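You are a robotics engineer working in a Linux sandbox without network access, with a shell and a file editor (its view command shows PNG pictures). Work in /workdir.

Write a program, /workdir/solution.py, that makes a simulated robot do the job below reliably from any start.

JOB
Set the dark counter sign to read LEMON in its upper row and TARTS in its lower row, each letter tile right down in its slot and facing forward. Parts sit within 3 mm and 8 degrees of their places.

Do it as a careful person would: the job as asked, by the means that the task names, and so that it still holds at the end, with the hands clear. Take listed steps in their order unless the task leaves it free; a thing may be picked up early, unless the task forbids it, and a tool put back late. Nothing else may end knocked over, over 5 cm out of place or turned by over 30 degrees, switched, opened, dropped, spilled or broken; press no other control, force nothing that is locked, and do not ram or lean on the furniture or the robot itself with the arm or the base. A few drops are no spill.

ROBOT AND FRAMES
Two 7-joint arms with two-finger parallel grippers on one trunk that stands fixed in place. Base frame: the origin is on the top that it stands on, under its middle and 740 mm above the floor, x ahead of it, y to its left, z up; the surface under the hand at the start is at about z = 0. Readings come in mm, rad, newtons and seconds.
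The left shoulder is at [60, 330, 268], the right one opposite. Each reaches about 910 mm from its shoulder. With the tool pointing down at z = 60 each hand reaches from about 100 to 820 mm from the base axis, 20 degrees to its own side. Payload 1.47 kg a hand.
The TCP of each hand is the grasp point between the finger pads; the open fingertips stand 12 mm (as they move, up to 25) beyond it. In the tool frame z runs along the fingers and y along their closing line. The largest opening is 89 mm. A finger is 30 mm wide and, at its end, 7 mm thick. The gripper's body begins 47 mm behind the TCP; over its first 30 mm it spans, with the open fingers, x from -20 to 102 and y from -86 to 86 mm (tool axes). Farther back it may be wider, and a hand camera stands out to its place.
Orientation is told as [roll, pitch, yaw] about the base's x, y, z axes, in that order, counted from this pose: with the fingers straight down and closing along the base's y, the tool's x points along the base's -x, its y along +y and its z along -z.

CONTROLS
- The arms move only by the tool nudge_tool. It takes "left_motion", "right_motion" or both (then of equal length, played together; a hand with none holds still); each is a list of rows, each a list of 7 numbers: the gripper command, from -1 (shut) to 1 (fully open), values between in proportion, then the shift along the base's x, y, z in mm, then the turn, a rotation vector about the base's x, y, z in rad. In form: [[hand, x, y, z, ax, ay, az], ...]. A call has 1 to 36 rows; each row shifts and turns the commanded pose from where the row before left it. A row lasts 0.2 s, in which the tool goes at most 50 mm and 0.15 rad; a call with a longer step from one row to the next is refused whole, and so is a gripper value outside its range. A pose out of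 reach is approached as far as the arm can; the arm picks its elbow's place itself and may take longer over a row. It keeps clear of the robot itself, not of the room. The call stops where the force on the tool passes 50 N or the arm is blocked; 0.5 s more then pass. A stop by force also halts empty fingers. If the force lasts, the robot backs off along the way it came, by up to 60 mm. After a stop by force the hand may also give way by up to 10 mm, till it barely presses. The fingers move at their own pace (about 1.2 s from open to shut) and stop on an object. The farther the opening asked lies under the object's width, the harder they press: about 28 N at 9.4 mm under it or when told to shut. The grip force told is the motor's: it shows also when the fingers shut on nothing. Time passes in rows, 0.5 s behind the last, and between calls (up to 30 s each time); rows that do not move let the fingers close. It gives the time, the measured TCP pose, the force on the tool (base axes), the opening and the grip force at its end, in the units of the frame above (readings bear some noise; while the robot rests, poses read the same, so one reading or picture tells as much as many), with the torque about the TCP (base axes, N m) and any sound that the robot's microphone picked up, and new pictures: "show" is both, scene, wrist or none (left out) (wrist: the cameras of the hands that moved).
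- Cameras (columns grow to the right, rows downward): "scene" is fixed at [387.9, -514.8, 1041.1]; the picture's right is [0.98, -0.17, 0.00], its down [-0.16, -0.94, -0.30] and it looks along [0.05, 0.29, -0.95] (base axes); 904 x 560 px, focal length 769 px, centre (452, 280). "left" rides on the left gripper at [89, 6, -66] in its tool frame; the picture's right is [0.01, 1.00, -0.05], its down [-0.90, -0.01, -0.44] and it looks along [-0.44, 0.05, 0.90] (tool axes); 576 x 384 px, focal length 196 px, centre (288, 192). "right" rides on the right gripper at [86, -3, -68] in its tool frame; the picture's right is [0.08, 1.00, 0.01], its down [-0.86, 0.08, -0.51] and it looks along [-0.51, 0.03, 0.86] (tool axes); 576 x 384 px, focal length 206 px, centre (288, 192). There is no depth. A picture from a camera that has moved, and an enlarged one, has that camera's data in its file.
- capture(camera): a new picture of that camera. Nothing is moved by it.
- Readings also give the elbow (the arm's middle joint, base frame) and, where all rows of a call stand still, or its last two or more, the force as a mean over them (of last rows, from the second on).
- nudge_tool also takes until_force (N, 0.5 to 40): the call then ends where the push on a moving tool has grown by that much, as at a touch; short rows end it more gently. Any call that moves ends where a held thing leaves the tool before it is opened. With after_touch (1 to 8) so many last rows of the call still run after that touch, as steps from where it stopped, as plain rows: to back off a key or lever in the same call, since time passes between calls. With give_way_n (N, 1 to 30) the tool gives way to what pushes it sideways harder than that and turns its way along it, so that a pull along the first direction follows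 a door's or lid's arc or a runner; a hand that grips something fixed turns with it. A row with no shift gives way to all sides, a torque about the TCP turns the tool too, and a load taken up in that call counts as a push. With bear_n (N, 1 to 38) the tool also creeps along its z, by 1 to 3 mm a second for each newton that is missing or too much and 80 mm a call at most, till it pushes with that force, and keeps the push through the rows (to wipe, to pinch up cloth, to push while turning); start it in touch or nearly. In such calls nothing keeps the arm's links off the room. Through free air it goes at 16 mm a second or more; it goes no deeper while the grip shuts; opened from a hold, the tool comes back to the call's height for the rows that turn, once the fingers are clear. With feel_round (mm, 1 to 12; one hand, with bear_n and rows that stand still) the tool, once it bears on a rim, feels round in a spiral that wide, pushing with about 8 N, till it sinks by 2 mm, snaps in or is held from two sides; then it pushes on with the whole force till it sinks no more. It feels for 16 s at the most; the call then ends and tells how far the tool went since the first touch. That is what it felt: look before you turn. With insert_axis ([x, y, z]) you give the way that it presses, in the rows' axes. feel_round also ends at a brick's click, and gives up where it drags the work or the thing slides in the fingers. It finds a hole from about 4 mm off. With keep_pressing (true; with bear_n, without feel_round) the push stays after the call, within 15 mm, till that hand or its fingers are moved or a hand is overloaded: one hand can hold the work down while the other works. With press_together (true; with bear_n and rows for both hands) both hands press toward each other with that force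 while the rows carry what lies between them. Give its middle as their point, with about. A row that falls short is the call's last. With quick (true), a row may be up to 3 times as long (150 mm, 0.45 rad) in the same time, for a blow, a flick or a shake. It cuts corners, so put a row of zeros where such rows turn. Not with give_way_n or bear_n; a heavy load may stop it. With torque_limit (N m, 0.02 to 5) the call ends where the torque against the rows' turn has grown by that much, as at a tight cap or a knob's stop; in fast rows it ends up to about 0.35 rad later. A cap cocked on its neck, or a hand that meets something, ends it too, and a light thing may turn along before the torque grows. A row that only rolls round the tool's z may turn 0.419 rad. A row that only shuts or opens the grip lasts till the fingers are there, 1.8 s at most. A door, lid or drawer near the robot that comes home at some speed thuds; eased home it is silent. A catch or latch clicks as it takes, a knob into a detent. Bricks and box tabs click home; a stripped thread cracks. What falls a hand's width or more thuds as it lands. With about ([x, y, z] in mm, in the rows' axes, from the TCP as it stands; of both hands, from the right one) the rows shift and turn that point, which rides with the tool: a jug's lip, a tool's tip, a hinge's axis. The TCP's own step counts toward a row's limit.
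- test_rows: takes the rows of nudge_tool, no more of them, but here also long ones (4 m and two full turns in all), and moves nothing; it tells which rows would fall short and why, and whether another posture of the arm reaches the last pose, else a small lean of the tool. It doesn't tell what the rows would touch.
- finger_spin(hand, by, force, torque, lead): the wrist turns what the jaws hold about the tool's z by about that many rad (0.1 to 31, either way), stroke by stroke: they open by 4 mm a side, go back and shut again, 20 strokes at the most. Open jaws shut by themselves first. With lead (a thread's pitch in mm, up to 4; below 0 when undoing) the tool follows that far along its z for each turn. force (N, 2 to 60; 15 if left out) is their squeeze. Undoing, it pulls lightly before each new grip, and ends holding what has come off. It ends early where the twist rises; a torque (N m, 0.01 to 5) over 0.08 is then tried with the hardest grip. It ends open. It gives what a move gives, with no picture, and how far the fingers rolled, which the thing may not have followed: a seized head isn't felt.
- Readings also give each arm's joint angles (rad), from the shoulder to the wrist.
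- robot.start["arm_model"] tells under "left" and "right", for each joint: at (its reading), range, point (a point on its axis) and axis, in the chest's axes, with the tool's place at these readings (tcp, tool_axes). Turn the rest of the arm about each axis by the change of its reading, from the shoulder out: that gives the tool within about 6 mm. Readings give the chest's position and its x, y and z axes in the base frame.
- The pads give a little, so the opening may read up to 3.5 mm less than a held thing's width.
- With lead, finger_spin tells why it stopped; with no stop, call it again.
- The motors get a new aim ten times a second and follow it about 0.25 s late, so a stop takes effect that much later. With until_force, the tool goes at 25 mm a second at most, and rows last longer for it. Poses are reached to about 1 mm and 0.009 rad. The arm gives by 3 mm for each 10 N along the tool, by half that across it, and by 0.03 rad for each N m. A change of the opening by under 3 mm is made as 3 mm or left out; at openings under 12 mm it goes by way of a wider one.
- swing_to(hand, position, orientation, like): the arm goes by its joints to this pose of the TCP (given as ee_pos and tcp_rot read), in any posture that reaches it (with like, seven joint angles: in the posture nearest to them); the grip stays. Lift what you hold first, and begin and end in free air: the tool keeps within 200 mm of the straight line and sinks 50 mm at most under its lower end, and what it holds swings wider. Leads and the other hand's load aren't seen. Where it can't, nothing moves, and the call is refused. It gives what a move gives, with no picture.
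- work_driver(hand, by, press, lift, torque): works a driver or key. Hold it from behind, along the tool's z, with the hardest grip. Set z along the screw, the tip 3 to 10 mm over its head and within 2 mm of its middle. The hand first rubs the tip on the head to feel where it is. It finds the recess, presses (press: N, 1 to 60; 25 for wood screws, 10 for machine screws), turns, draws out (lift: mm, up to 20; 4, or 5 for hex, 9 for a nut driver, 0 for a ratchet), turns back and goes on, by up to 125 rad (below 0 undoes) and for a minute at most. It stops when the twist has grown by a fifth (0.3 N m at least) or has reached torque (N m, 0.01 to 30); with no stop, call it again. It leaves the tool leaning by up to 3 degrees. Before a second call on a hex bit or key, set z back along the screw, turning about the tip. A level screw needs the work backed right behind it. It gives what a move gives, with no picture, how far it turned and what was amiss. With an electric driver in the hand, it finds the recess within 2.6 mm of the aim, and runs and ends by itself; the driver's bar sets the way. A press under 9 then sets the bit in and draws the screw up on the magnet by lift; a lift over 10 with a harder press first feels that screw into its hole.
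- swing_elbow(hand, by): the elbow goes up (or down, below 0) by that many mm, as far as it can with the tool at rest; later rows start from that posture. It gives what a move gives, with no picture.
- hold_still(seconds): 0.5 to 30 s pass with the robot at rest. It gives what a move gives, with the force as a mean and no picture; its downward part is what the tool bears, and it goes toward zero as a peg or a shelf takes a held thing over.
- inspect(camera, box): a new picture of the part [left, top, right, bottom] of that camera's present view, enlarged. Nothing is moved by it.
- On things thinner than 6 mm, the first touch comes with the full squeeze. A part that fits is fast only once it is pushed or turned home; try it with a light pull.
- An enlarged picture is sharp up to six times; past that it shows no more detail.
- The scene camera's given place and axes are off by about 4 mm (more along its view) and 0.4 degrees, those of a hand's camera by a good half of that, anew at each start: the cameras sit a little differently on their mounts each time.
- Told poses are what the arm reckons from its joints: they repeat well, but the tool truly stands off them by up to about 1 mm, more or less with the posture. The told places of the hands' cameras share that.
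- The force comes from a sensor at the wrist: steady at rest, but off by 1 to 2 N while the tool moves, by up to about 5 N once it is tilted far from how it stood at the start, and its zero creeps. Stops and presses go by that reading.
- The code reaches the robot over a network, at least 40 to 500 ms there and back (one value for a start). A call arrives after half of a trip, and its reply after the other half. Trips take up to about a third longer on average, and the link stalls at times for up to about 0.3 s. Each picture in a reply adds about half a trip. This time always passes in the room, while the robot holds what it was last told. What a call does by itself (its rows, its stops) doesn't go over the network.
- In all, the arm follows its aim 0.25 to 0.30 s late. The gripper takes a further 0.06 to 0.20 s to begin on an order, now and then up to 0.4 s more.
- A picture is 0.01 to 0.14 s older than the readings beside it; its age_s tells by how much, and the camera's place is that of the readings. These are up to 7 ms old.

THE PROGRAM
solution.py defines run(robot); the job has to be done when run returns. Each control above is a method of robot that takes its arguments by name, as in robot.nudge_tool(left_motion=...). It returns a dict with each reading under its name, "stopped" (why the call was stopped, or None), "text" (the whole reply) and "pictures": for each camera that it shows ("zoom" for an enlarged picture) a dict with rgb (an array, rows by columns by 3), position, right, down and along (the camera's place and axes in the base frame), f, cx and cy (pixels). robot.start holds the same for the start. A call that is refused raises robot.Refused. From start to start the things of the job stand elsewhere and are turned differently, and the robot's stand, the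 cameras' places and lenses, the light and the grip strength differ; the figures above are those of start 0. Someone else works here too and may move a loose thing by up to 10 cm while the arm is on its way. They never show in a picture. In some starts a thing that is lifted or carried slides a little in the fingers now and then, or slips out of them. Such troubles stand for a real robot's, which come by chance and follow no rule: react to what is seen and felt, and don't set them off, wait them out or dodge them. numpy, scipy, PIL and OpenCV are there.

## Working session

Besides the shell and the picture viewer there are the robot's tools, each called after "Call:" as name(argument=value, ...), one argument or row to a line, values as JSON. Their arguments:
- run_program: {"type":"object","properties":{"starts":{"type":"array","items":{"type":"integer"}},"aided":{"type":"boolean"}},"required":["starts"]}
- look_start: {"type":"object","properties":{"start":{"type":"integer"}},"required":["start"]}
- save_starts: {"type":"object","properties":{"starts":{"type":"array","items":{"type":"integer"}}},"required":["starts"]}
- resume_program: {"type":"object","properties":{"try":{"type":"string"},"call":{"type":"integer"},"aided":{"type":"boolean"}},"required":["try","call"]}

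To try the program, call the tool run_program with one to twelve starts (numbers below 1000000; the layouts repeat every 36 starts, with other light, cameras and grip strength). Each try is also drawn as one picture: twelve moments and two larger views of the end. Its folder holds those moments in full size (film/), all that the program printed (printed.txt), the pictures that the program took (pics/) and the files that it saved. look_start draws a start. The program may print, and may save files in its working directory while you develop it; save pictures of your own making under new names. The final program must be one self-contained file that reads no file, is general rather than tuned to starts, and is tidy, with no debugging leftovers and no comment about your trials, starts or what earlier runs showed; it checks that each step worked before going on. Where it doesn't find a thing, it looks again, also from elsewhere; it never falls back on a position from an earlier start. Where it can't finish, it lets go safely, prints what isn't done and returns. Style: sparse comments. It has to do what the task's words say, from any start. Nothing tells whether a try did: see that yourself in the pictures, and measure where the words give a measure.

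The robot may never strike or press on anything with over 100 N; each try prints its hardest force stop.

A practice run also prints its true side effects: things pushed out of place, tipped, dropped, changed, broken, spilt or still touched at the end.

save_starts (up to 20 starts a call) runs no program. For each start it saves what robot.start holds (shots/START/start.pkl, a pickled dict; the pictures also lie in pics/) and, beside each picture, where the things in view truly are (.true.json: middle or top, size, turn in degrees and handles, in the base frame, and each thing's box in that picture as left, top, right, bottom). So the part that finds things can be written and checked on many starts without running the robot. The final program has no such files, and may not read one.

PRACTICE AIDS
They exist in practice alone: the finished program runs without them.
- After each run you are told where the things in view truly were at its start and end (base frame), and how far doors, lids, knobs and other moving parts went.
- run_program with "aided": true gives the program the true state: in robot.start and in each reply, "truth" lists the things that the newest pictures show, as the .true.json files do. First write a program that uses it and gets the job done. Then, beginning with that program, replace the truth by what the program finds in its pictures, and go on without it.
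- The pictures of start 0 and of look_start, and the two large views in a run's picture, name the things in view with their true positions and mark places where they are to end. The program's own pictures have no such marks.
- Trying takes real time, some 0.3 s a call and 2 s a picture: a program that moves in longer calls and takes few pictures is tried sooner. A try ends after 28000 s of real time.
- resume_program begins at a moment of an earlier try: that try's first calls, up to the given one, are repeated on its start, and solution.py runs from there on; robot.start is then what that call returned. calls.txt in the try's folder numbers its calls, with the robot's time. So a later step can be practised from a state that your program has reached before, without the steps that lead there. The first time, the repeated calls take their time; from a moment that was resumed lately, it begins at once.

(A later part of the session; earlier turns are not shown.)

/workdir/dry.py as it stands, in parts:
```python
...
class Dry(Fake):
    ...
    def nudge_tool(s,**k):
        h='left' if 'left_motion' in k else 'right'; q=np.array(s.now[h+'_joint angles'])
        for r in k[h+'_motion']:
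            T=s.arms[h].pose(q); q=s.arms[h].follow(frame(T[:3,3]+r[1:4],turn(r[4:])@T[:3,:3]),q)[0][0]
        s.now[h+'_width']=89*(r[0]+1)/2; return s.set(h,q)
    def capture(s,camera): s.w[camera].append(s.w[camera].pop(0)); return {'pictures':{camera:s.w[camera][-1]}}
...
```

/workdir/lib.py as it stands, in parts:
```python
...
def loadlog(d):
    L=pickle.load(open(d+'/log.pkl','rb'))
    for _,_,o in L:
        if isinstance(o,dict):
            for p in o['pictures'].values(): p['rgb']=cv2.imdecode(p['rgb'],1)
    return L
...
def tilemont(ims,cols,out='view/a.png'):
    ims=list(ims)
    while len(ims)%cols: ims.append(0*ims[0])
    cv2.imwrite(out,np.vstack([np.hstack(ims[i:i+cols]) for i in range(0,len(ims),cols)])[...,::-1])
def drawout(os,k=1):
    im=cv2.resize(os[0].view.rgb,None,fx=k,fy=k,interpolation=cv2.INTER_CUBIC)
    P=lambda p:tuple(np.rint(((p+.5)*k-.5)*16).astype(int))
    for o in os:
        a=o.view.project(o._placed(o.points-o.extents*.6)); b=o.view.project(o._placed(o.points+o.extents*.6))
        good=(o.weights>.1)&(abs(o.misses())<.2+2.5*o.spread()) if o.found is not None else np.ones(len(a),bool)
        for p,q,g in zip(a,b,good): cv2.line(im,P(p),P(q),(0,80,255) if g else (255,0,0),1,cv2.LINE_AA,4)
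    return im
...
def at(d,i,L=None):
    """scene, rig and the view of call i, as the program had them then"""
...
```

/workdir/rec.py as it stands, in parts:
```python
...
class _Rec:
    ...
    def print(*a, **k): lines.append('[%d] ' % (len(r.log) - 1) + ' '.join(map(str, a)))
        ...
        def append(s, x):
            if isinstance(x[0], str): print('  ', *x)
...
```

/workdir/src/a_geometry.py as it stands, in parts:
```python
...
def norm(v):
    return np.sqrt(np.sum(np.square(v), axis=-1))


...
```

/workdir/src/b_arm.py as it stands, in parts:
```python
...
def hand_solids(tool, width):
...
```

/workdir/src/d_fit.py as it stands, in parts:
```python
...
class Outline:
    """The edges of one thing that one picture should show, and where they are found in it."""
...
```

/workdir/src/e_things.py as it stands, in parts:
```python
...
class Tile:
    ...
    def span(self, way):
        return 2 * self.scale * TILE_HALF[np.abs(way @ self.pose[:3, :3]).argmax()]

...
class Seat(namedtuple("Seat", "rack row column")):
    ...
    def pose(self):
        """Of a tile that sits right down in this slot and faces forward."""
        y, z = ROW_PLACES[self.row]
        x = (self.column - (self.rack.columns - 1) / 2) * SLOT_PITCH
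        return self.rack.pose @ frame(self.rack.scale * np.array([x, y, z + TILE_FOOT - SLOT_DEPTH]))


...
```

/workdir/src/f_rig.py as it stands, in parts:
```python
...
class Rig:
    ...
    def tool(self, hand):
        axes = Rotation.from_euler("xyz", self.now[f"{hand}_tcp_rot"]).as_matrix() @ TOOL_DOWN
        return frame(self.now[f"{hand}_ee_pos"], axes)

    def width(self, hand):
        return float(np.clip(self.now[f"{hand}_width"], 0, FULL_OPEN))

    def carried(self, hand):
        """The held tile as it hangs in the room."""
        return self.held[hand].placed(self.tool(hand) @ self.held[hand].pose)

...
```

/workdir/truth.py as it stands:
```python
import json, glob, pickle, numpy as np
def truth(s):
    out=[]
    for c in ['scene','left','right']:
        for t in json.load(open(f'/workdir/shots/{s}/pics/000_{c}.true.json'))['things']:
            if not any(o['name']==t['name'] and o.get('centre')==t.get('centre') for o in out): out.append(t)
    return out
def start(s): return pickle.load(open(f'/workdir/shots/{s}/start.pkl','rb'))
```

```bash
cd /workdir && cat src/j_job.py rec.py lib.py build.sh ed.py
```

```text
# ---------------------------------------------------------------- the job

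UPRIGHT = RESTS[:1]
LYING = RESTS[1:3] + tuple((axes @ FLIP[:3, :3], height) for axes, height in RESTS[1:3])


def lane_part(work, lane, start, end):
    """Tool poses along the lane from one height above the grasp to another."""
    ends = np.vstack([0 * Z, lane.bends])
    between = sorted((z for z in ends[:, 2] if min(start, end) < z < max(start, end)), reverse=bool(start > end))
    return [shifted(work, [np.interp(z, ends[:, 2], column) for column in ends.T]) for z in (*between, end)]


def letter_for(seat):
    return WORDS[seat.row][seat.column]


class Setter:
    def __init__(self, robot):
        self.scene = Scene()
        self.rig = Rig(robot, self.scene)
        self.scout, self.planner = Scout(self.rig, self.scene), Planner(self.rig, self.scene)

    def is_set(self, tile):
        return bool(tile and tile.seat and tile.seat.rack is self.scene.sign and tile.letter == letter_for(tile.seat)
                    and angle_between(tile.pose, tile.seat.pose) < 0.1)

    def open_seats(self):
        return [seat for seat in self.scene.sign.seats() if not self.is_set(self.scene.tile_in(seat))]

    def pairs(self):
        """The open seats, each with a tile for it or None."""
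        free, pairs = [tile for tile in self.scene.tiles if not self.is_set(tile)], []
        for seat in self.open_seats():
            tile = min((t for t in free if t.letter == letter_for(seat)), key=lambda t: bool(t.seat), default=None)
            free = [t for t in free if t is not tile]
            pairs.append((seat, tile))
        return pairs

    def holds(self, hand, span):
        return span - 4.5 < self.rig.width(hand) < span + 2

    def leave(self, hand, work, lane):
        rig = self.rig
        height, top = (rig.aim[hand] - work)[2, 3], lane.bends[-1, 2]
        if rig.line(hand, *lane_part(work, lane, height, top)):
            rig.move(hand, *lane_part(work, lane, (rig.aim[hand] - work)[2, 3], top))
            raise Surprise("the way up was interrupted")

    def pick(self, tile, move):
        rig, scout, (hand, grasp, lane, *_) = self.rig, self.scout, move
        tile.tries.append((hand, grasp))
        rig.go(hand, lane.joints[-1], [lane.joints])
        scout.confirm(tile, scout.glance(hand, tile))
        work = tile.pose @ grasp.pose
        hover = tile.bounds(0)[:, 2].max() + 8 - apply(work, finger_balls(grasp.span)[:, :3])[:, 2].min()
        try:
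            rig.grip[hand] = grasp.span + PLAY
            rig.creep(hand, *lane_part(work, lane, np.inf, hover))
            scout.confirm(tile, rig.close_up(hand, tile.bounds(25)))
            work = tile.pose @ grasp.pose
            rig.creep(hand, *lane_part(work, lane, hover, hover - 3), *lane_part(work, lane, hover - 3, 0))
            rig.set_grip(hand, 0)
            DEBUG.append(("width", round(rig.width(hand) - grasp.span, 1), rig.now[f"{hand}_contact_force"]))
            if not self.holds(hand, grasp.span):
                rig.set_grip(hand, grasp.span + PLAY)
                raise Surprise("the fingers did not close squarely on the tile")
            self.scene.tiles.remove(tile)
            rig.held[hand], tile.pose, tile.seat, tile.views = tile, inverse(grasp.pose), None, []
        finally:
            self.leave(hand, work, lane)

    def bring(self, hand, goals):
        """Carries the held tile over a goal, or else over a free place; gives that goal and the lane down to it."""
        rig, planner, tile = self.rig, self.planner, self.rig.held[hand]
        for _ in range(5):
            found = (planner.delivery(hand, goals) or planner.delivery(hand, planner.resting_places(tile, UPRIGHT))
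                     or planner.delivery(hand, planner.resting_places(tile, LYING)))
            if not found:
                raise Surprise("there is no place to put the tile down")
            (goal, lane), planned = found, tile.placed(tile.pose)
            rig.go(hand, lane.joints[-1], [lane.joints])
            if not self.holds(hand, tile.span(Y)):
                raise Surprise("the tile has left the fingers")
            seen = self.scout.see_grip(hand, rig.close_up(hand, rig.carried(hand).bounds(14)))
            if goal.seat and not seen:
                goals = []
            elif norm(tile.bounds(0) - planned.bounds(0)).max() < 2.5:
                break
        return goal, lane

    def put(self, hand, goals):
        rig, scout, tile = self.rig, self.scout, self.rig.held[hand]
        goal, lane = self.bring(hand, goals)
        view = scout.glance(hand, tile.placed(goal.pose))
        if goal.seat:
            scout.confirm_rack(goal.seat.rack, view)
        work = (goal.seat or goal).pose @ inverse(tile.pose)
        try:
            rig.creep(hand, *lane_part(work, lane, np.inf, LIFT + 2))
            work = self.insert(hand, goal.seat) if goal.seat else self.set_down(hand, goal.pose, lane)
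            rig.set_grip(hand, tile.span(Y) + PLAY)
            rig.held[hand], tile.pose, tile.seat = None, (goal.seat or goal).pose, goal.seat
            tile.tries, tile.looks = [], 0
            self.scene.tiles.append(tile)
        finally:
            self.leave(hand, work, lane)
        scout.confirm(tile, rig.close_up(hand, tile.bounds(40)))

    def touch_down(self, hand, work):
        """Lowers the held tile until it bears on something; gives how far above its place that is."""
        rig = self.rig
        rig.line(hand, shifted(work, -2 * Z), step=2.5, until_force=6.0)
        if not self.holds(hand, rig.held[hand].span(Y)):
            raise Surprise("the tile has left the fingers")
        DEBUG.append(("down", (rig.tool(hand) - work)[:3, 3].round(1), rig.now[f"{hand}_contact_force"], rig.now["stopped"]))
        return (rig.tool(hand) - work)[2, 3]

    def insert(self, hand, seat):
        """Lowers the held tile right down into the slot below it; gives the tool's pose there."""
        rig, scout, tile = self.rig, self.scout, self.rig.held[hand]
        for aside in (0 * X, 0 * X, 2 * X, -2 * X):
            view = rig.close_up(hand, np.vstack([tile.placed(seat.pose).bounds(25), rig.carried(hand).bounds(8)]))
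            if not scout.see_grip(hand, view):
                raise Trouble("the held tile is not seen clearly")
            scout.confirm_rack(seat.rack, view)
            work = seat.pose @ frame(aside) @ inverse(tile.pose)
            rig.creep(hand, shifted(work, (LIFT - 2) * Z))
            if self.touch_down(hand, work) < 2:
                return work
            rig.move(hand, shifted(work, (LIFT + 2) * Z))
        raise Surprise("the tile does not go down into its slot")

    def set_down(self, hand, pose, lane):
        rig = self.rig
        self.scout.see_grip(hand, rig.close_up(hand, rig.carried(hand).bounds(14)))
        work = pose @ inverse(rig.held[hand].pose)
        rig.creep(hand, *lane_part(work, lane, LIFT, 10))
        self.touch_down(hand, work)
        return work

    def carry(self, tile, goals):
        """Moves the tile to one of the goals, if one grasp can do that."""
        move = self.planner.transfer(tile, goals)
        if move:
            print("carry", tile.letter, tile.pose[:3, 3].round(), move.hand, round(move.cost, 1), move.grasp.pose[:3, 2].round(1), move.goal.pose[:3, 3].round())
            self.pick(tile, move)
            self.put(move.hand, [move.goal])
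        return bool(move)

    def set_aside(self, tile):
        """Stands the tile, or else lays it, where it can be read and grasped afresh."""
        tile.relays += 1
        return tile.relays <= 6 and any(self.carry(tile, self.planner.resting_places(tile, rests)) for rests in (UPRIGHT, LYING))

    def goals_for(self, tile):
        """The empty seats that this tile belongs in."""
        seats = [seat for seat in self.open_seats() if letter_for(seat) == tile.letter]
        if tile.letter and not seats and tile.home is not None:
            return [Goal(tile.home, None, 0)]
        return [Goal(seat.pose, seat, 0) for seat in seats if self.scene.tile_in(seat) in (None, tile)]

    def urgency(self, seat, tile):
        """Awkward moves come first, while the slots beside them are empty; then the lower row."""
        if seat not in self.urgencies:
            move = self.planner.transfer(tile, [Goal(seat.pose, seat, 0)])
            self.urgencies[seat] = (move.cost if move else 9) + 0.5 * seat.row
        return self.urgencies[seat]

    def advance(self):
        """Makes one move toward the finished sign."""
        scene = self.scene
        self.scout.read_tiles(lambda: all(tile for _, tile in self.pairs()))
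        pairs = self.pairs()
        ready = [(seat, tile) for seat, tile in pairs if tile and scene.tile_in(seat) in (None, tile)]
        missing = "".join(letter_for(seat) for seat, tile in pairs if not tile)
        unread = [tile for tile in scene.tiles if missing and not tile.letter]
        if not pairs or any(self.set_aside(tile) for tile in unread if not tile.seat):
            return
        for seat, tile in sorted(ready, key=lambda pair: -self.urgency(*pair)):
            if self.carry(tile, [Goal(seat.pose, seat, 0)]) or self.set_aside(tile):
                return
        if not any(self.set_aside(scene.tile_in(seat)) for seat, _ in pairs if scene.tile_in(seat)):
            self.thorough = True
            raise Surprise(f"no tile is found for {missing}" if missing else "no grasp is found for the remaining tiles")

    def proofread(self):
        """Reads the sign afresh."""
        tiles = [self.scene.tile_in(seat) for seat in self.scene.sign.seats()]
        for tile in tiles:
            tile.letter, tile.looks, tile.views = None, 0, []
        self.scout.read_tiles(lambda: False, tiles)

    def work(self):
        self.scout.look_round()
        self.thorough, mapped = False, False
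        for _ in range(6):
            try:
                for hand in HANDS:
                    if self.rig.held[hand] and not self.holds(hand, self.rig.held[hand].span(Y)):
                        self.rig.held[hand] = None
                if not mapped:
                    self.scout.survey(self.thorough)
                    mapped, self.urgencies = True, {}
                    print("surveyed", len(self.scene.tiles), self.rig.now["time_s"])
                for hand in HANDS:
                    if self.rig.held[hand]:
                        self.put(hand, self.goals_for(self.rig.held[hand]))
                while self.open_seats():
                    self.advance()
                self.proofread()
                if not self.open_seats():
                    return True
            except Trouble as trouble:
                print(f"Trying again: {trouble}")
                mapped = mapped and not isinstance(trouble, Surprise)
        return False


def run(robot):
    setter = Setter(robot)
    print("done" if setter.work() else "NOT DONE", setter.rig.now["time_s"])


# ---- development recorder
_run = run
class _Rec:
    def __init__(s, robot):
        s._r = robot; s.setter = None; s.states = {}; s.log = []; s.start = robot.start; s.Refused = robot.Refused; s._add('start', {}, robot.start)
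    def _add(s, name, k, o):
        if isinstance(o, dict):
            o = dict(o); o['pictures'] = {c: {**p, 'rgb': cv2.imencode('.png', np.asarray(p['rgb']))[1]} for c, p in o.get('pictures', {}).items()}
        s.log.append((name, k, o))
        if s.setter and name in ('inspect', 'capture'): s.states[len(s.log) - 1] = _state(s.setter)
    def __getattr__(s, name):
        def f(**k):
            try: o = getattr(s._r, name)(**k)
            except s._r.Refused as e:
                s._add(name, k, str(e)); raise
            s._add(name, k, o); return o
        return f
def _state(S):
    scene, rig = S.scene, S.rig
    return dict(tiles=[(t.pose,t.letter,t.seat and (scene.racks().index(t.seat.rack),*t.seat[1:])) for t in scene.tiles],racks=[r.pose for r in scene.racks()],card=scene.card and (scene.card.pose,scene.card.scale),clutter=scene.clutter,level=scene.level,scale=scene.scale,counter=vars(scene.counter),errors={h:rig.cameras[h].error for h in HANDS},grey={h:c.to_grey for h,c in rig.cameras.items()},held={h:t and t.pose for h,t in rig.held.items()})
def run(robot):
    import pickle, time, traceback, builtins
    global print
    r = _Rec(robot); t = time.time(); lines = []
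    def print(*a, **k): lines.append('[%d] ' % (len(r.log) - 1) + ' '.join(map(str, a)))
    class D:
        def append(s, x):
            if isinstance(x[0], str): print('  ', *x)
    globals()['DEBUG'] = D()
    _S = Setter.__init__
    def init(s, robot): _S(s, robot); r.setter = s
    Setter.__init__ = init
    try: _run(r)
    except Exception: print(traceback.format_exc())
    pickle.dump(r.log, open('log.pkl', 'wb')); r.states[len(r.log)] = _state(r.setter); pickle.dump(r.states, open('states.pkl', 'wb'))
    print('calls', len(r.log), 'pics', sum(len(o['pictures']) for _, _, o in r.log if isinstance(o, dict)), 'real %.0f' % (time.time() - t), 'cpu %.0f' % time.process_time())
    open('out.txt', 'w').write('\n'.join(lines) + '\n'); builtins.print('\n'.join(l[:150] if 'Traceback' not in l else l[-400:] for l in lines if not any(w in l for w in (']    ', 'carry', 'calibrated')))[-900:])
import glob
for _f in sorted(glob.glob('/workdir/src/*.py')): exec(compile(open(_f).read(),_f,'exec'))
np.set_printoptions(precision=2,suppress=True,linewidth=170)
from truth import *
def loadlog(d):
    L=pickle.load(open(d+'/log.pkl','rb'))
    for _,_,o in L:
        if isinstance(o,dict):
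            for p in o['pictures'].values(): p['rgb']=cv2.imdecode(p['rgb'],1)
    return L
class Refused(Exception): pass
class Fake:
    Refused=Refused
    def __init__(s,st): s.start=st
def logviews(d,scene=None):
    scene=scene or Scene(); L=loadlog(d); rig=Rig(Fake(L[0][2]),scene); V=[]
    for i,(n,k,o) in enumerate(L):
        if not isinstance(o,dict): continue
        if 'left_ee_pos' in o: rig.now=o
        for c,p in o['pictures'].items():
            v=rig.view(k['camera'] if c=='zoom' else c,p); v.i=i; v.zoom=c=='zoom'; v.width=rig.width(v.camera.name) if v.camera.name!='scene' else 0; v.truth=o.get('truth'); V.append(v)
        if i==0 and scene.counter is None: scene.counter=Counter(V)
    return rig,V,L
def tilemont(ims,cols,out='view/a.png'):
    ims=list(ims)
    while len(ims)%cols: ims.append(0*ims[0])
    cv2.imwrite(out,np.vstack([np.hstack(ims[i:i+cols]) for i in range(0,len(ims),cols)])[...,::-1])
def drawout(os,k=1):
    im=cv2.resize(os[0].view.rgb,None,fx=k,fy=k,interpolation=cv2.INTER_CUBIC)
    P=lambda p:tuple(np.rint(((p+.5)*k-.5)*16).astype(int))
    for o in os:
        a=o.view.project(o._placed(o.points-o.extents*.6)); b=o.view.project(o._placed(o.points+o.extents*.6))
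        good=(o.weights>.1)&(abs(o.misses())<.2+2.5*o.spread()) if o.found is not None else np.ones(len(a),bool)
        for p,q,g in zip(a,b,good): cv2.line(im,P(p),P(q),(0,80,255) if g else (255,0,0),1,cv2.LINE_AA,4)
    return im
def logtruth(L):
    T=[]
    for _,_,o in L:
        for t in (o.get('truth') or []) if isinstance(o,dict) else []:
            if 'centre' in t and not any(u['name']==t['name'] and norm(np.subtract(u['centre'],t['centre']))<5 for u in T): T.append(t)
    return T
def matim(v):
    return (v.materials[...,:4]@np.array([(0,90,0),(255,255,255),(230,160,40),(150,30,30)])+(1-v.materials[...,4:])*(v.rgb*.5+(0,0,120))).clip(0,255).astype('u1')
def restore(d):
    S=pickle.load(open(d+'/scene.pkl','rb')); sc=Scene(); sc.counter=Counter.__new__(Counter); vars(sc.counter).update(S['counter'])
    rig,V,L=logviews(d,sc); sc.level,sc.scale,sc.measured=S['level'],S['scale'],True
    for h in HANDS: rig.cameras[h].error=S['errors'][h]
    for h,g in S['grey'].items(): rig.cameras[h].to_grey=g
    first=min(v.i for v in V if v.zoom); sc.views=[v for v in V if v.i<first and v.camera.name!='scene']
    return sc,rig,V,L,S
def crops(views,p,r=70,n=6,size=250):
    p=np.array([p],float); vs=[v for v in views if v.within(v.project(p))[0]]; vs.sort(key=lambda v:-v.worth(p+grid((-20,0,20),(-20,0,20),[0])).mean()); a=[];b=[]
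    for v in vs[:n]:
        k=size/(2*r*v.f/((p[0]-v.eye)@v.pose[:3,2])); c=v.project(p)[0]; M=np.array([[k,0,size/2-k*c[0]],[0,k,size/2-k*c[1]]])
        a.append(cv2.warpAffine(v.rgb,M,(size,size))); b.append(cv2.warpAffine(matim(v),M,(size,size)))
    pad=[np.zeros((size,size,3),'u1')]*(n-len(a)); return a+pad+b+pad
def full(d):
    sc,rig,V,L,S=restore(d)
    sc.sign,*sc.blocks=[Rack(sc.scale,4 if k else 5) for k in range(len(S['racks']))]
    for r,p in zip(sc.racks(),S['racks']): r.pose=p
    sc.card=Card(); sc.card.pose,sc.card.scale=S['card']
    for P,l,seat in S['tiles']:
        t=Tile(P,sc.scale,seat and Seat(sc.racks()[seat[0]],*seat[1:])); t.letter=l; sc.tiles.append(t)
        if t.seat: t.reseat()
    return sc,rig,V,L,S
_logs={}
def at(d,i,L=None):
    """scene, rig and the view of call i, as the program had them then"""
    if d not in _logs: _logs.clear(); _logs[d]=loadlog(d),pickle.load(open(d+'/states.pkl','rb'))
    L,SS=_logs[d]; S=SS[min(k for k in SS if k>=i)]; i=min(i,len(L)-1)
    st=Setter.__new__(Setter); sc=st.scene=Scene(); sc.counter=Counter.__new__(Counter); vars(sc.counter).update(S['counter'])
    rig=st.rig=Rig(Fake(L[0][2]),sc); sc.level,sc.scale,sc.measured,sc.clutter=S['level'],S['scale'],True,S['clutter']
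    st.scout=Scout.__new__(Scout); vars(st.scout).update(rig=rig,scene=sc,known=[],alarms=[]); st.planner=Planner(rig,sc)
    for h in HANDS: rig.cameras[h].error=S['errors'][h]; rig.held[h]=None if S['held'][h] is None else Tile(S['held'][h],sc.scale)
    for h,g in S['grey'].items(): rig.cameras[h].to_grey=g
    if S['racks']:
        sc.sign,*sc.blocks=[Rack(sc.scale,4 if k else 5) for k in range(len(S['racks']))]
        for r,p in zip(sc.racks(),S['racks']): r.pose=p
    if S['card']: sc.card=Card(); sc.card.pose,sc.card.scale=S['card']
    for P,l,seat in S['tiles']:
        t=Tile(P,sc.scale,seat and Seat(sc.racks()[seat[0]],*seat[1:])); t.letter=l; sc.tiles.append(t)
    def now(j): return next(o for n,k,o in L[j::-1] if isinstance(o,dict) and 'left_ee_pos' in o)
    def view(j):
        n,k,o=L[j]; rig.now=now(j); v=rig.view(k['camera'],[*o['pictures'].values()][0]); v.truth=o.get('truth'); v.i=j; rig.now=now(i); return v
    for h in HANDS:
        js=[j for j in range(i+1) if L[j][0]=='capture' and L[j][1]['camera']==h]
        if js: view(js[-1])
    rig.now=now(i); st.view=view; st.L=L
    return st,sc,rig,(view(i) if L[i][0] in('capture','inspect') else None)
cd /workdir; cat src/*.py rec.py > solution.py; python3 -c "import ast;ast.parse(open('solution.py').read())"; python3 -m pyflakes solution.py 2>/dev/null | head
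def sub(f,a,b,n=1):
    p='/workdir/src/'+f if '/' not in f else f; s=open(p).read()
    assert s.count(a)>=1,(f,a)
    assert n==0 or s.count(a)==n,(f,a,s.count(a))
    open(p,'w').write(s.replace(a,b))
def cut(f,a,b,new):
    p='/workdir/src/'+f; s=open(p).read(); i=s.index(a); j=s.index(b,i+len(a)) if b else len(s)
    open(p,'w').write(s[:i]+new+s[j:])
```

```bash
cd /workdir && cat truth.py && ls runs && cat runs/009_start0/out.txt | cut -c1-170 | head -120
```

```text
import json, glob, pickle, numpy as np
def truth(s):
    out=[]
    for c in ['scene','left','right']:
        for t in json.load(open(f'/workdir/shots/{s}/pics/000_{c}.true.json'))['things']:
            if not any(o['name']==t['name'] and o.get('centre')==t.get('centre') for o in out): out.append(t)
    return out
def start(s): return pickle.load(open(f'/workdir/shots/{s}/start.pkl','rb'))
003_start2
003_start4
005_start33
006_start21
006_start25
006_start9
007_start1
007_start37
008_start0
008_start14
008_start15
008_start17
008_start18
008_start20
008_start21
008_start25
008_start26
008_start29
008_start4
008_start5
009_start0
009_start29
010_start29
011_start29
012_start0
013_start29
014_start0
015_start0
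016_start0
[66] calibrated [0.95 0.94 0.95 1.   0.94 0.99 0.94 0.97 1.   1.   1.   1.  ] [ 435.3 -138.8   -0.8] 227.8
[66] surveyed 14 118.2
[76] Trying another viewpoint: no free way for the arm
[76] Trying another viewpoint: no free way for the arm
[96] carry E [100. -38.  43.] right 1.1 [ 0.3  0.  -1. ] [ 446. -189.   71.]
[101]    rack 1.0 261 [-0.8  0.2  1.3] 0.0
[101]    tile 1.0 28 [ 0.2 -0.4  0.6] 0.9
[103]    rack 0.99 198 [-0.  -0.1  1.1] 0.1
[103]    tile 1.0 24 [ 0.  -0.2 -0. ] 0.8
[105]    width 0.1 [-0.2, 0.1, 0.1]
[108] Trying again: a swing was refused: it found no way there; nothing moved
[109] Trying again: a swing was refused: it found no way there; nothing moved
[110] Trying again: a swing was refused: it found no way there; nothing moved
[111] Trying again: a swing was refused: it found no way there; nothing moved
[112] Trying again: a swing was refused: it found no way there; nothing moved
[113] Trying again: a swing was refused: it found no way there; nothing moved
[113] NOT DONE 194.9
[113] calls 114 pics 50 real 164 cpu 49
```

View /workdir/start0/pics/000_scene.png

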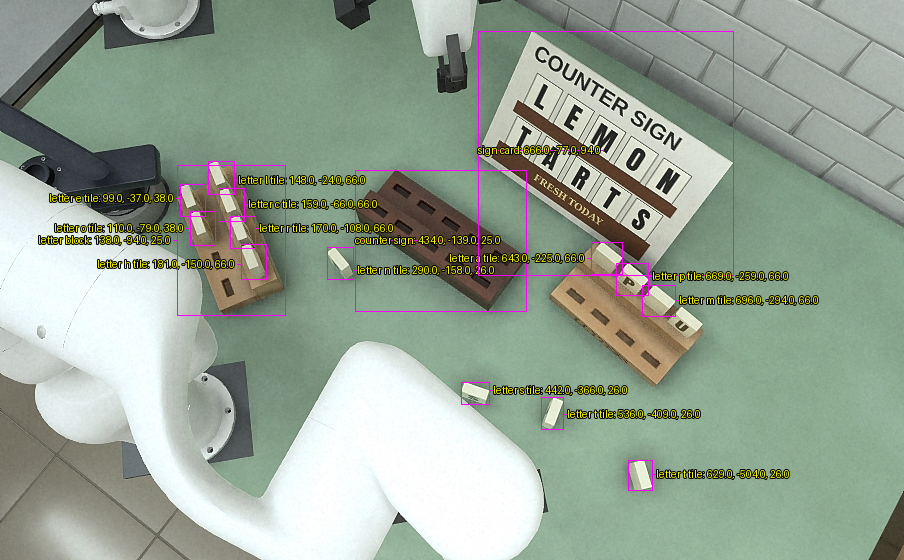

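```bash
cd /workdir && cat runs/009_start29/out.txt | cut -c1-150 | head -90; python3 - <<'E'
from lib import *
L=loadlog('runs/009_start29')
for i,(n,k,o) in enumerate(L):
    if n=='inspect' and i>100 and isinstance(o,dict):
        print(i,[t for t in o['truth'] if 'tile' in t['name']][:1]); break
E
```

```text
[15] Trying another viewpoint: a swing was refused: it found no way there; nothing moved
[17] Trying another viewpoint: the other arm cannot make way
[17] Trying another viewpoint: the other arm cannot make way
[24] Trying another viewpoint: the other arm cannot make way
[24] Trying another viewpoint: the other arm cannot make way
[24] Trying another viewpoint: the other arm cannot make way
[27] Trying another viewpoint: the other arm cannot make way
[27] Trying another viewpoint: the other arm cannot make way
[27] Trying another viewpoint: the other arm cannot make way
[27] Trying another viewpoint: the other arm cannot make way
[27] Trying another viewpoint: the other arm cannot make way
[29] Trying another viewpoint: the other arm cannot make way
[29] Trying another viewpoint: the other arm cannot make way
[30] Trying another viewpoint: a swing was refused: it found no way there; nothing moved
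[30] Trying another viewpoint: the other arm cannot make way
[30] Trying another viewpoint: the other arm cannot make way
[30] Trying another viewpoint: the other arm cannot make way
[32] Trying another viewpoint: the other arm cannot make way
[34] Trying another viewpoint: the other arm cannot make way
[34] Trying another viewpoint: the other arm cannot make way
[34] Trying another viewpoint: the other arm cannot make way
[34] Trying another viewpoint: the other arm cannot make way
[34] Trying another viewpoint: the other arm cannot make way
[34] Trying another viewpoint: the other arm cannot make way
[79] calibrated [0.95 0.99 1.   0.97 1.   0.97 0.97 1.   1.   1.   1.   1.  ] [423.3 110.2  -8.4] 227.6
[79] surveyed 14 133.7
[112] carry T [54. 75. 24.] right 1.3 [ 0.3  0.  -1. ] [448.  67.  35.]
[115]    tile 1.0 45 [ 0.2 -0.1  0. ] 0.2
[117]    tile 1.0 45 [-0.4 -0.2  0. ] 0.3
[119]    width 0.1 [-1.0, 0.4, -0.1]
[122]    grip 0.88 1 [ 3.3 -0.2 -2.9] [ 0.   0.3 -0.1]
[124]    grip 0.91 1 [-0.3 -0.2 -0.2] [ 0.2 -0.5 -0.1]
[125]    rack 0.99 91 [0.2 0.4 0.4] 0.1
[127]    grip 1.0 1 [-1.5 -0.4  3.8] [ 0.5 -3.4 -0.1]
[127]    rack 1.0 48 [-0.3  0.2  0.7] 0.1
[129]    down [ 0.2  0.1 10.6] [-1.0, -0.1, 0.0] stopped in row 5 (right hand): the force on the tool changed by as much as was asked; the commanded p
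[131]    grip 1.0 1 [-0.3 -0.4 -0.3] [-0.1 -0.2 -0.1]
[131]    rack 1.0 45 [-0.1 -0.   0.6] 0.0
[133]    down [ 0.3  0.2 10.7] [-1.3, -0.4, -0.1] stopped in row 5 (right hand): the force on the tool changed by as much as was asked; the commanded 
[135]    grip 1.0 1 [-0.4 -0.6 -0.2] [ 0.2 -0.  -0.2]
[135]    rack 1.0 45 [0.1 0.1 0.6] 0.0
[137]    down [-0.1 -0.4 10.8] [-1.8, -0.1, 0.0] stopped in row 5 (right hand): the force on the tool changed by as much as was asked; the commanded p
[139]    grip 1.0 1 [ 0.1 -0.5 -0.5] [ 0.1 -0.  -0.1]
[139]    rack 1.0 44 [ 0.2 -0.2  0.6] 0.0
[141]    down [ 0.3  0.4 13. ] [-1.4, 0.4, 0.2] stopped in row 5 (right hand): the force on the tool changed by as much as was asked; the commanded po
[143] Trying again: the tile does not go down into its slot
[178] surveyed 13 293.0
[180]    grip 1.0 3 [-1.3 -0.2 11.4] [ 0.1 -0.9  0. ]
[182]    grip 1.0 1 [-0.6 -0.6  0.2] [ 0.2  0.2 -0.2]
[183]    rack 1.0 87 [0.2 0.  0.6] 0.3
[185]    grip 1.0 1 [-0.  -0.6 -0.6] [ 0.1 -0.1  0.1]
[185]    rack 1.0 42 [-0.1  0.   0.5] 0.0
[187]    down [-0.1  0.1  9.7] [-1.1, -0.1, -0.5] stopped in row 6 (right hand): the force on the tool changed by as much as was asked; the commanded 
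[189]    grip 1.0 1 [-0.2  0.3 -0.3] [-0.8 -0.1  0.3]
[189]    rack 1.0 41 [-0.2 -0.1  0.6] 0.0
[191]    down [ 0.2 -0.3 10.2] [-0.8, 0.1, 0.0] stopped in row 6 (right hand): the force on the tool changed by as much as was asked; the commanded po
[193]    grip 1.0 1 [-0.  -0.4 -0.8] [-0.2 -0.1 -0.1]
[193]    rack 1.0 42 [0.  0.1 0.7] 0.0
[195]    down [-0.4  0.  10. ] [-1.4, 0.2, -0.5] stopped in row 5 (right hand): the force on the tool changed by as much as was asked; the commanded p
[197]    grip 1.0 1 [-0.2  0.1  0. ] [-0.3 -0.4  0.2]
[197]    rack 1.0 42 [ 0.1 -0.2  0.5] 0.0
[199]    down [ 1.3 -0.6 10.9] [-0.6, -0.4, -0.2] stopped in row 5 (right hand): the force on the tool changed by as much as was asked; the commanded 
[201] Trying again: the tile does not go down into its slot
[208] Trying another viewpoint: a swing ended early: stopped (right hand): the held thing left the tool; the commanded pose is now the measured one
[214] Trying another viewpoint: the other arm cannot make way
[214] Trying another viewpoint: the other arm cannot make way
[214] Trying another viewpoint: the other arm cannot make way
[216] Trying another viewpoint: the other arm cannot make way
[216] Trying another viewpoint: the other arm cannot make way
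[216] Trying another viewpoint: no free way past the other arm
[228] Trying another viewpoint: the other arm cannot make way
[228] Trying another viewpoint: the other arm cannot make way
[238] surveyed 14 391.5
[242] Trying again: the tile has left the fingers
[268] Trying another viewpoint: the other arm cannot make way
[268] Trying another viewpoint: the other arm cannot make way
[273] Trying another viewpoint: the other arm cannot make way
[273] Trying another viewpoint: the other arm cannot make way
[274] Trying another viewpoint: a swing was refused: it found no way there; nothing moved
[276] Trying another viewpoint: the other arm cannot make way
[276] Trying another viewpoint: the other arm cannot make way
[289] Trying another viewpoint: the other arm cannot make way
[291] Trying another viewpoint: the other arm cannot make way
[291] Trying another viewpoint: the other arm cannot make way
[293] Trying another viewpoint: the other arm cannot make way
[293] Trying another viewpoint: the other arm cannot make way
[293] Trying another viewpoint: the other arm cannot make way
[299] Trying another viewpoint: the other arm cannot make way
[299] Trying another viewpoint: the other arm cannot make way
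[301] surveyed 14 501.6
101 [{'name': 'letter t tile', 'centre': [53.0, 74.0, 19.0], 'size': [34.0, 13.0, 53.0], 'yaw': -47.0, 'tilt': 0, 'foot_top_z': [-8.0, 45.0]}]
```

```bash
cd /workdir && cat > t_grip.py <<'E'
from lib import *
import sys
d='runs/009_start29'
ims=[]
for i in (122,124,127,131,180,185):
    st,sc,rig,v=at(d,i)
    hand=v.camera.name
    t=rig.carried(hand)
    tr=min([x for x in v.truth if 'tile' in x['name']],key=lambda x:norm(x['centre']-t.pose[:3,3]))
    print(i,tr,'believed',(t.pose@[0,0,-6*sc.scale,1])[:3],'tool',rig.tool(hand)[:3,3], rig.width(hand))
    o=Outline(v,t,hand_solids(v.tool,t.span(v.tool[:3,1])),behind_robot=False)
    ims.append(drawout([o]))
tilemont(ims,3)
E
python3 t_grip.py
```

```text
122 {'name': 'letter t tile', 'centre': [447.0, 67.0, 162.0], 'size': [34.0, 13.0, 53.0], 'yaw': -31.0, 'tilt': 3, 'foot_top_z': [134.0, 189.0]} believed [446.62  67.8  164.74] tool [440.6  71.5 196.6] 13.3
124 {'name': 'letter t tile', 'centre': [446.0, 69.0, 157.0], 'size': [34.0, 13.0, 53.0], 'yaw': -31.0, 'tilt': 3, 'foot_top_z': [130.0, 184.0]} believed [447.06  67.59 163.77] tool [439.3  72.5 192.1] 13.3
127 {'name': 'letter t tile', 'centre': [446.0, 69.0, 44.0], 'size': [34.0, 13.0, 53.0], 'yaw': -31.0, 'tilt': 3, 'foot_top_z': [16.0, 71.0]} believed [447.44  68.47  49.91] tool [439.4  73.3  78.5] 13.3
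131 {'name': 'letter t tile', 'centre': [447.0, 69.0, 49.0], 'size': [34.0, 13.0, 53.0], 'yaw': -32.0, 'tilt': 0, 'foot_top_z': [22.0, 75.0]} believed [447.26  67.88  50.62] tool [438.2  73.7  83.1] 13.3
180 {'name': 'letter t tile', 'centre': [338.0, 136.0, 150.0], 'size': [34.0, 13.0, 53.0], 'yaw': -32.0, 'tilt': 0, 'foot_top_z': [124.0, 177.0]} believed [336.68 136.24 163.43] tool [327.8 142.3 195.8] 13.3
185 {'name': 'letter t tile', 'centre': [336.0, 136.0, 49.0], 'size': [34.0, 13.0, 53.0], 'yaw': -33.0, 'tilt': 1, 'foot_top_z': [22.0, 75.0]} believed [336.68 135.    49.81] tool [325.4 142.6  94. ] 13.3
```

View /workdir/view/a.png

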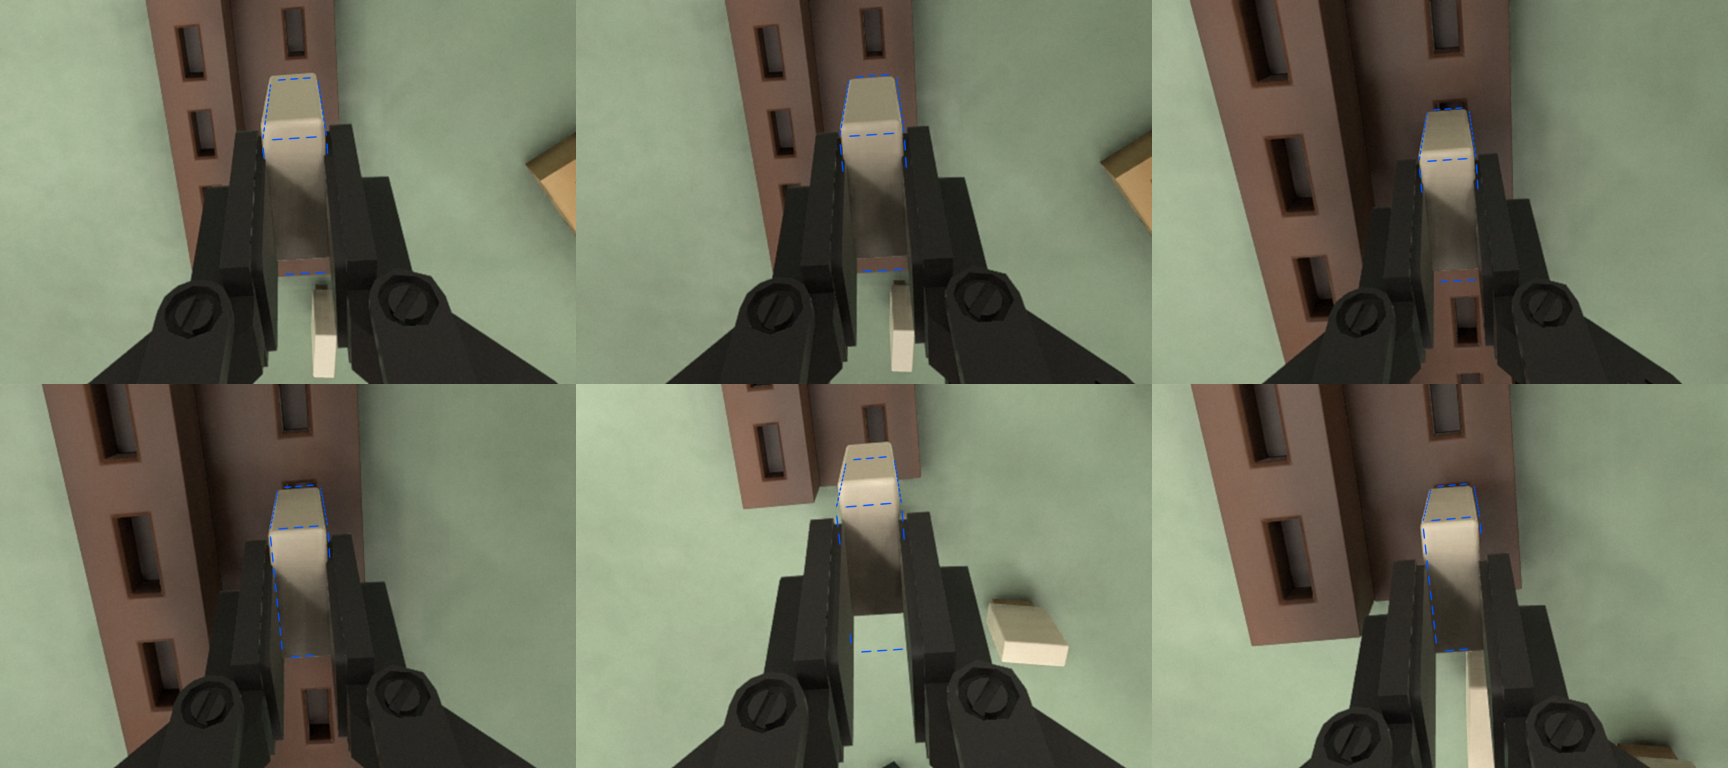

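```bash
cd /workdir && ls exp; grep -l feel_round exp/* ; cat exp/push.py; for d in runs/01[0-6]*; do echo == $d; tail -n 12 $d/printed.txt | cut -c1-160; done | head -70
```

```text
collect.py
kin.py
push.py
read.py
swing.py

def run(robot):
    arm=Arm({'at': [-1.10322, -0.36949, 0.52517, 2.1005, 0.18535, 1.36781, 2.49634], 'range': [[-3.05433, 3.05433], [-2.02458, 2.05949], [-3.05433, 3.05433], [-0.05236, 3.15905], [-3.05433, 3.05433], [-1.65806, 3.10669], [-3.05433, 3.05433]], 'point': [[60.0, -330.0, 0.0], [60.0, -330.0, 0.0], [12.3, -235.6, 273.3], [54.9, -261.5, 289.7], [343.7, -461.2, 295.2], [343.7, -461.2, 295.2], [404.4, -507.0, 198.2]], 'axis': [[0.0, 0.0, 1.0], [0.8927, 0.4507, 0.0], [-0.1627, 0.3223, 0.9325], [0.5617, 0.8073, -0.181], [0.7822, -0.5895, -0.2016], [0.6017, 0.7987, -0.0006], [-0.0004, -0.0004, -1.0]], 'slides': [False, False, False, False, False, False, False], 'tcp': [404.3, -507.0, 48.4], 'tool_axes': [[-1.0, 0.0005, 0.0004], [0.0005, 1.0, -0.0004], [-0.0004, -0.0004, -1.0]]},[-0.0, -0.2, 268.0]); h='right'
    a=np.array(robot.start['right_joint angles']); m=np.array([-0.6535822567349121, -0.1346986429924418, 1.2649976888217611, 2.2498704184668377, -1.2693384622719062, -0.007356771047786759, -0.030394851226654973]); b=2*m-a
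    def sw(q,like=True):
        T=arm.pose(q)
        try: o=robot.swing_to(hand=h,position=T[:3,3].tolist(),orientation=Rotation.from_matrix(T[:3,:3]@TOOL_DOWN).as_euler('xyz').tolist(),like=q.tolist())
        except robot.Refused as e: return None
        return np.round(np.array(o['right_joint angles'])-q,2).tolist(),o['time_s']
    for t in (.35,.38,.41,.45,.5,.55,.65,.8,1):
        r=sw(a+t*(b-a)); print(t,arm.pose(a+t*(b-a))[:3,3].round(),arm.pose(a+t*(b-a))[:3,2].round(2),r)
== runs/010_start29
0 0 3:1.8(-1,-0,-0) 5:4.1(-1,-0,-0) 6:5.3(-1,-1,-0) 7:6.5(-1,-0,-0) 8:7.6(-1,-0,-0) 9:8.5(-1,-1,0) 10:8.9(-0,-1,1) 12:9.0(0,-2,4) 14:8.9(0,-4,8) 15:8.9(0,-5,10)
1 0 3:2.9(-1,-1,-6) 5:5.0(-1,-1,-6) 6:6.1(-1,-1,-6) 7:7.0(-0,-0,-6) 8:7.9(-1,-0,-6) 9:9.1(-1,-0,-6) 10:9.7(-1,-1,-5) 12:11.3(0,-1,-4) 14:13.2(-1,-1,-4) 15:14.4(
-1 0 3:0.8(-0,-1,-6) 5:3.0(-0,-1,-6) 6:3.6(-1,-0,-6) 7:3.8(-1,-1,-4) 8:5.6(-1,-2,-4) 9:6.1(-0,-1,-4) 10:7.7(-1,-2,-4) 12:9.3(-0,-1,-4) 14:11.4(-1,-1,-4) 15:11.9
0.5 0.5 3:0.4(-1,-2,-4) 5:1.8(-0,-2,-4) 6:3.9(-1,-2,-4) 7:4.1(-1,-2,-4) 8:5.4(-1,-1,-4) 9:6.9(-0,-1,-4) 10:7.6(-1,-2,-5) 12:9.3(-1,-1,-5) 14:11.9(-0,-1,-5) 15:1
0.5 -0.5 3:1.8(-1,-1,-0) 5:2.4(-1,-0,-1) 6:3.6(-1,-1,-1) 7:4.9(-1,-0,-1) 8:6.1(-1,-0,-0) 9:7.0(-1,-0,-0) 10:8.4(-1,-0,-0) 12:10.3(-1,-1,-0) 14:11.7(-1,-0,-1) 15
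== runs/011_start29
0 -0.5 6:0.1,0.5,-5.2(-1.2,-0.6,-0.2) 11:0.4,0.5,-8.7(0.1,-0.7,1.8) 13:0.4,0.6,-8.9(0.7,-2.4,5.8) -0.4
0 -1 6:-0.5,-0.4,-5.2(-1.2,-0.5,-0.4) 11:0.8,0.1,-9.2(0.1,-0.7,2.3) 13:0.7,-0.2,-9.5(0.3,-1.2,4.9) -0.4
0 -1.5 6:-0.3,-0.7,-5.3(-1.4,-0.5,-0.5) 11:-0.3,-0.8,-8.9(-1.5,-2.6,3.7) 13:-0.3,-0.7,-9.0(-1.8,-4.4,7.5) -0.5
0 -2 6:-0.4,-1.1,-5.5(-1.2,-0.5,-0.5) 11:-0.5,-1.3,-9.6(-1.4,-2.0,2.4) 13:-0.6,-1.2,-9.6(-1.9,-3.4,5.5) -0.5
0 0.5 6:-0.3,1.0,-6.4(-1.3,-0.7,-0.4) 11:-0.3,1.9,-6.6(-1.9,-3.6,7.1) 13:-0.4,2.0,-6.6(-1.7,-4.1,10.0) -0.4
0 1 6:-0.5,1.4,-5.6(-1.3,-0.5,-0.4) 11:-0.6,2.0,-6.9(-1.6,-2.8,5.2) 13:-0.6,2.0,-6.9(-1.7,-3.4,8.1) -0.5
0.5 -0.7 6:0.1,-0.3,-5.4(-1.3,-0.5,-0.5) 11:0.1,-0.3,-7.3(-1.8,-3.6,5.6) 13:0.2,-0.3,-7.5(-2.1,-5.3,8.9) -0.6
1 -0.7 6:0.2,0.0,-5.3(-1.3,-0.6,-0.3) 11:0.1,-0.0,-7.4(-1.9,-4.5,7.1) 13:0.2,-0.1,-7.6(-2.0,-5.5,9.1) -0.4
1.5 -0.7 6:0.9,0.1,-5.2(-1.2,-0.5,-0.7) 11:1.1,0.1,-7.0(-1.5,-2.6,6.4) 13:1.1,0.2,-7.0(-1.8,-4.2,10.0) -0.5
-0.5 -0.7 6:-0.1,-0.2,-5.6(-1.3,-0.7,-0.6) 11:-0.4,-0.1,-7.3(-1.8,-4.4,7.0) 13:-0.3,-0.2,-7.5(-1.9,-5.4,9.0) -0.5
-1 -0.7 6:-1.3,0.0,-5.7(-1.2,-0.6,-0.5) 11:-0.9,0.0,-7.4(-2.6,-4.7,7.2) 13:-1.0,-0.0,-7.6(-2.0,-5.5,9.4) -0.5
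-1.5 -0.7 6:-1.3,-0.5,-5.8(-1.1,-0.5,-0.4) 11:-1.1,-0.3,-7.7(-1.7,-3.5,5.5) 13:-1.1,-0.3,-7.8(-1.9,-5.4,9.2) -0.5
== runs/012_start0
1:0.2,-0.2,0.8(-0.2,-0.1,-0.5) 2:0.2,-0.1,1.8(-0.2,0.0,-0.4) 4:0.1,-0.4,3.8(-0.1,0.1,-0.4) 6:0.0,-0.3,5.5(0.1,0.2,-0.2) 8:0.2,-0.4,7.7(-0.2,0.0,-0.8) 10:0.5,-0.
== runs/013_start29
0 6:-0.0,0.6,-5.1(-1.3,-0.5,-0.4|0.02) 10:0.3,0.9,-8.5(-0.5,-0.9,0.4|0.03) 11:0.6,1.1,-8.8(-0.1,-0.6,1.6|0.04) 12:0.8,1.0,-9.2(0.8,-0.3,3.5|0.05) [([423.0, 110.
1 6:-0.5,0.7,-5.3(-1.2,-0.5,-0.2|0.03) 10:-0.5,0.8,-7.8(-1.4,-2.1,3.0|0.02) 11:-0.5,0.8,-7.8(-1.5,-2.5,3.8|0.03) 12:-0.5,0.8,-7.9(-1.6,-3.7,5.6|0.03) [([421.0, 
2 6:-0.4,0.6,-5.3(-1.2,-0.5,-0.4|0.02) 10:-0.5,0.6,-8.5(-1.4,-1.2,1.1|0.00) 11:-0.5,0.7,-8.5(-2.5,-2.7,4.0|-0.02) 12:-0.7,0.6,-8.6(-1.7,-3.5,5.6|-0.03) [([421.0
3 6:0.3,0.6,-5.6(-1.3,-0.4,-0.3|0.02) 10:-0.0,0.7,-8.1(-1.4,-1.3,1.8|-0.01) 11:-0.2,0.7,-8.2(-1.7,-2.3,3.9|-0.02) 12:-0.2,0.6,-8.3(-1.7,-3.2,5.6|-0.04) [([421.0
-1 6:0.5,0.5,-5.3(-1.4,-0.6,-0.6|0.03) 10:0.1,0.6,-7.7(-1.3,-1.4,2.3|0.03) 11:0.1,0.6,-7.8(-1.5,-2.3,4.0|0.02) 12:0.1,0.6,-7.9(-1.6,-3.4,6.1|0.03) [([421.0, 110
-2 6:-0.1,0.5,-5.5(-1.3,-0.6,-0.5|0.03) 10:-0.1,0.3,-8.1(-1.4,-2.0,2.4|0.04) 11:-0.1,0.3,-8.1(-1.4,-2.6,4.1|0.03) 12:-0.1,0.3,-8.2(-1.6,-3.7,6.1|0.04) [([421.0,
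-3 6:-0.6,0.5,-5.2(-1.4,-0.5,-0.4|0.03) 10:-0.6,0.5,-7.5(-1.5,-2.5,4.0|0.03) 11:-0.5,0.4,-7.6(-1.7,-3.6,6.0|0.03) 12:-0.5,0.4,-7.7(-1.6,-3.7,5.8|0.04) [([421.0,
== runs/014_start0
0.4:-0.2(0.0) 0.8:-0.1(0.2) 1.2:0.5(-0.4) 1.6:0.5(-0.7) 0.0:0.1(0.5) -0.4:-0.3(0.2) -0.8:-0.3(0.4) -1.2:-0.7(2.3) -1.6:-0.7(2.7) 0.0:-0.8(0.4)
0.4:0.3(0.1) 0.8:0.3(0.1) 1.2:0.5(-1.4) 0.0:0.2(0.1) -0.4:-0.1(-0.2) -0.8:-0.7(0.8) -1.2:-0.6(0.9) 0.0:-0.6(0.8)
0.5:0.5(-0.01) 1.0:1.1(0.00) 1.5:1.4(-0.01) 2.0:1.5(-0.01) 3.0:2.3(-0.21) 4.0:3.6(-0.17) 0.0:-0.2(0.00) -0.5:-0.7(0.02) -1.0:-1.0(0.13) -1.5:-1.1(0.20) -2.0:-1.
== runs/015_start0
0.05 [119.  -3. 253.] ([0.02, 0.01, -0.01, -0.0, -0.01, 0.01, 0.01], 196.0) ([0.01, 0.0, -0.01, 0.0, -0.0, 0.0, 0.0], 197.1)
0.2 [211.  96. 261.] ([0.03, 0.02, -0.02, -0.0, -0.01, 0.01, 0.0], 198.7) ([-0.03, -0.01, 0.01, 0.0, 0.01, -0.01, -0.02], 200.3)
0.35 [350. 123. 282.] ([0.03, 0.01, -0.02, -0.01, -0.03, 0.02, 0.03], 203.1) ([0.01, 0.01, -0.01, 0.0, -0.01, 0.0, 0.01], 205.9)
0.45 [445.  90. 286.] None None
0.5 [486.  61. 283.] None None
0.55 [520.  25. 276.] None None
0.65 [560. -55. 251.] None None
0.8 [ 548. -157.  205.] None None
1 [ 451. -194.  195.] None None
== runs/016_start0
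0.35 [350. 123. 282.] [ 0.46  0.66 -0.6 ] ([0.07, 0.02, -0.06, 0.01, 0.01, 0.02, -0.03], 197.7)
0.38 [379. 117. 285.] [ 0.52  0.62 -0.59] ([0.06, 0.03, -0.05, 0.0, -0.01, 0.03, -0.01], 198.8)
0.41 [408. 108. 286.] [ 0.58  0.58 -0.58] ([0.0, -0.0, 0.0, 0.0, 0.02, 0.0, -0.02], 199.9)
0.45 [445.  90. 286.] [ 0.64  0.51 -0.57] ([-0.01, -0.01, 0.0, 0.0, 0.0, -0.01, 0.01], 201.0)
0.5 [486.  61. 283.] [ 0.7   0.4  -0.59] ([0.02, 0.01, -0.01, -0.0, -0.02, 0.01, 0.01], 202.1)
0.55 [520.  25. 276.] [ 0.73  0.29 -0.62] ([0.0, 0.0, 0.0, -0.0, -0.01, 0.0, 0.0], 203.2)
0.65 [560. -55. 251.] [ 0.67  0.07 -0.74] ([0.13, 0.01, -0.13, 0.0, -0.02, 0.0, 0.02], 205.3)
0.8 [ 548. -157.  205.] [ 0.36 -0.08 -0.93] ([-0.01, -0.0, 0.01, 0.0, 0.0, -0.01, 0.0], 207.1)
1 [ 451. -194.  195.] [-0.18  0.19 -0.97] ([0.02, 0.02, -0.01, -0.0, -0.02, 0.0, 0.02], 209.1)
```

```bash
cd /workdir && sed -n 125,136p runs/009_start29/calls.txt | cut -c1-150; cat > exp/feel.py <<'E'

def run(robot):
    p0=np.array(robot.start['right_ee_pos']); print(p0)
    def show(tag,o):
        print(tag,(np.array(o['right_ee_pos'])-p0).round(1),o['right_contact_force'],o['time_s'],(o['stopped'] or '')[:200])
    def tr():
        o=robot.capture(camera='right'); print([(t['name'][:8],t['centre'],t['yaw'],t.get('tilt')) for t in o['truth'] if 'centre' in t and np.linalg.norm(np.array(t['centre'])[:2]-p0[:2])<60])
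    tr()
    o=robot.nudge_tool(right_motion=[[-1,0,0,-1,0,0,0]]*12,until_force=3); show('touch',o)
    o=robot.nudge_tool(right_motion=[[-1,0,0,0,0,0,0]]*3,bear_n=10,feel_round=3,insert_axis=[0,0,-1]); show('feel',o); print(o['text'][:300])
    tr()
    for k in range(4):
        o=robot.nudge_tool(right_motion=[[-1,0,0,1,0,0,0]]*2+[[-1,0,0,0,0,0,0]]*2); show('up',o)
    tr()
E
cat src/a_geometry.py exp/feel.py > solution.py
```

```text
125 220.7 s inspect
126 221.7 s nudge_tool
127 223.3 s nudge_tool
128 224.9 s nudge_tool
129 225.0 s inspect
130 226.1 s nudge_tool
131 227.7 s nudge_tool
132 228.5 s nudge_tool
133 228.6 s inspect
134 229.6 s nudge_tool
135 231.3 s nudge_tool
136 232.1 s nudge_tool
```

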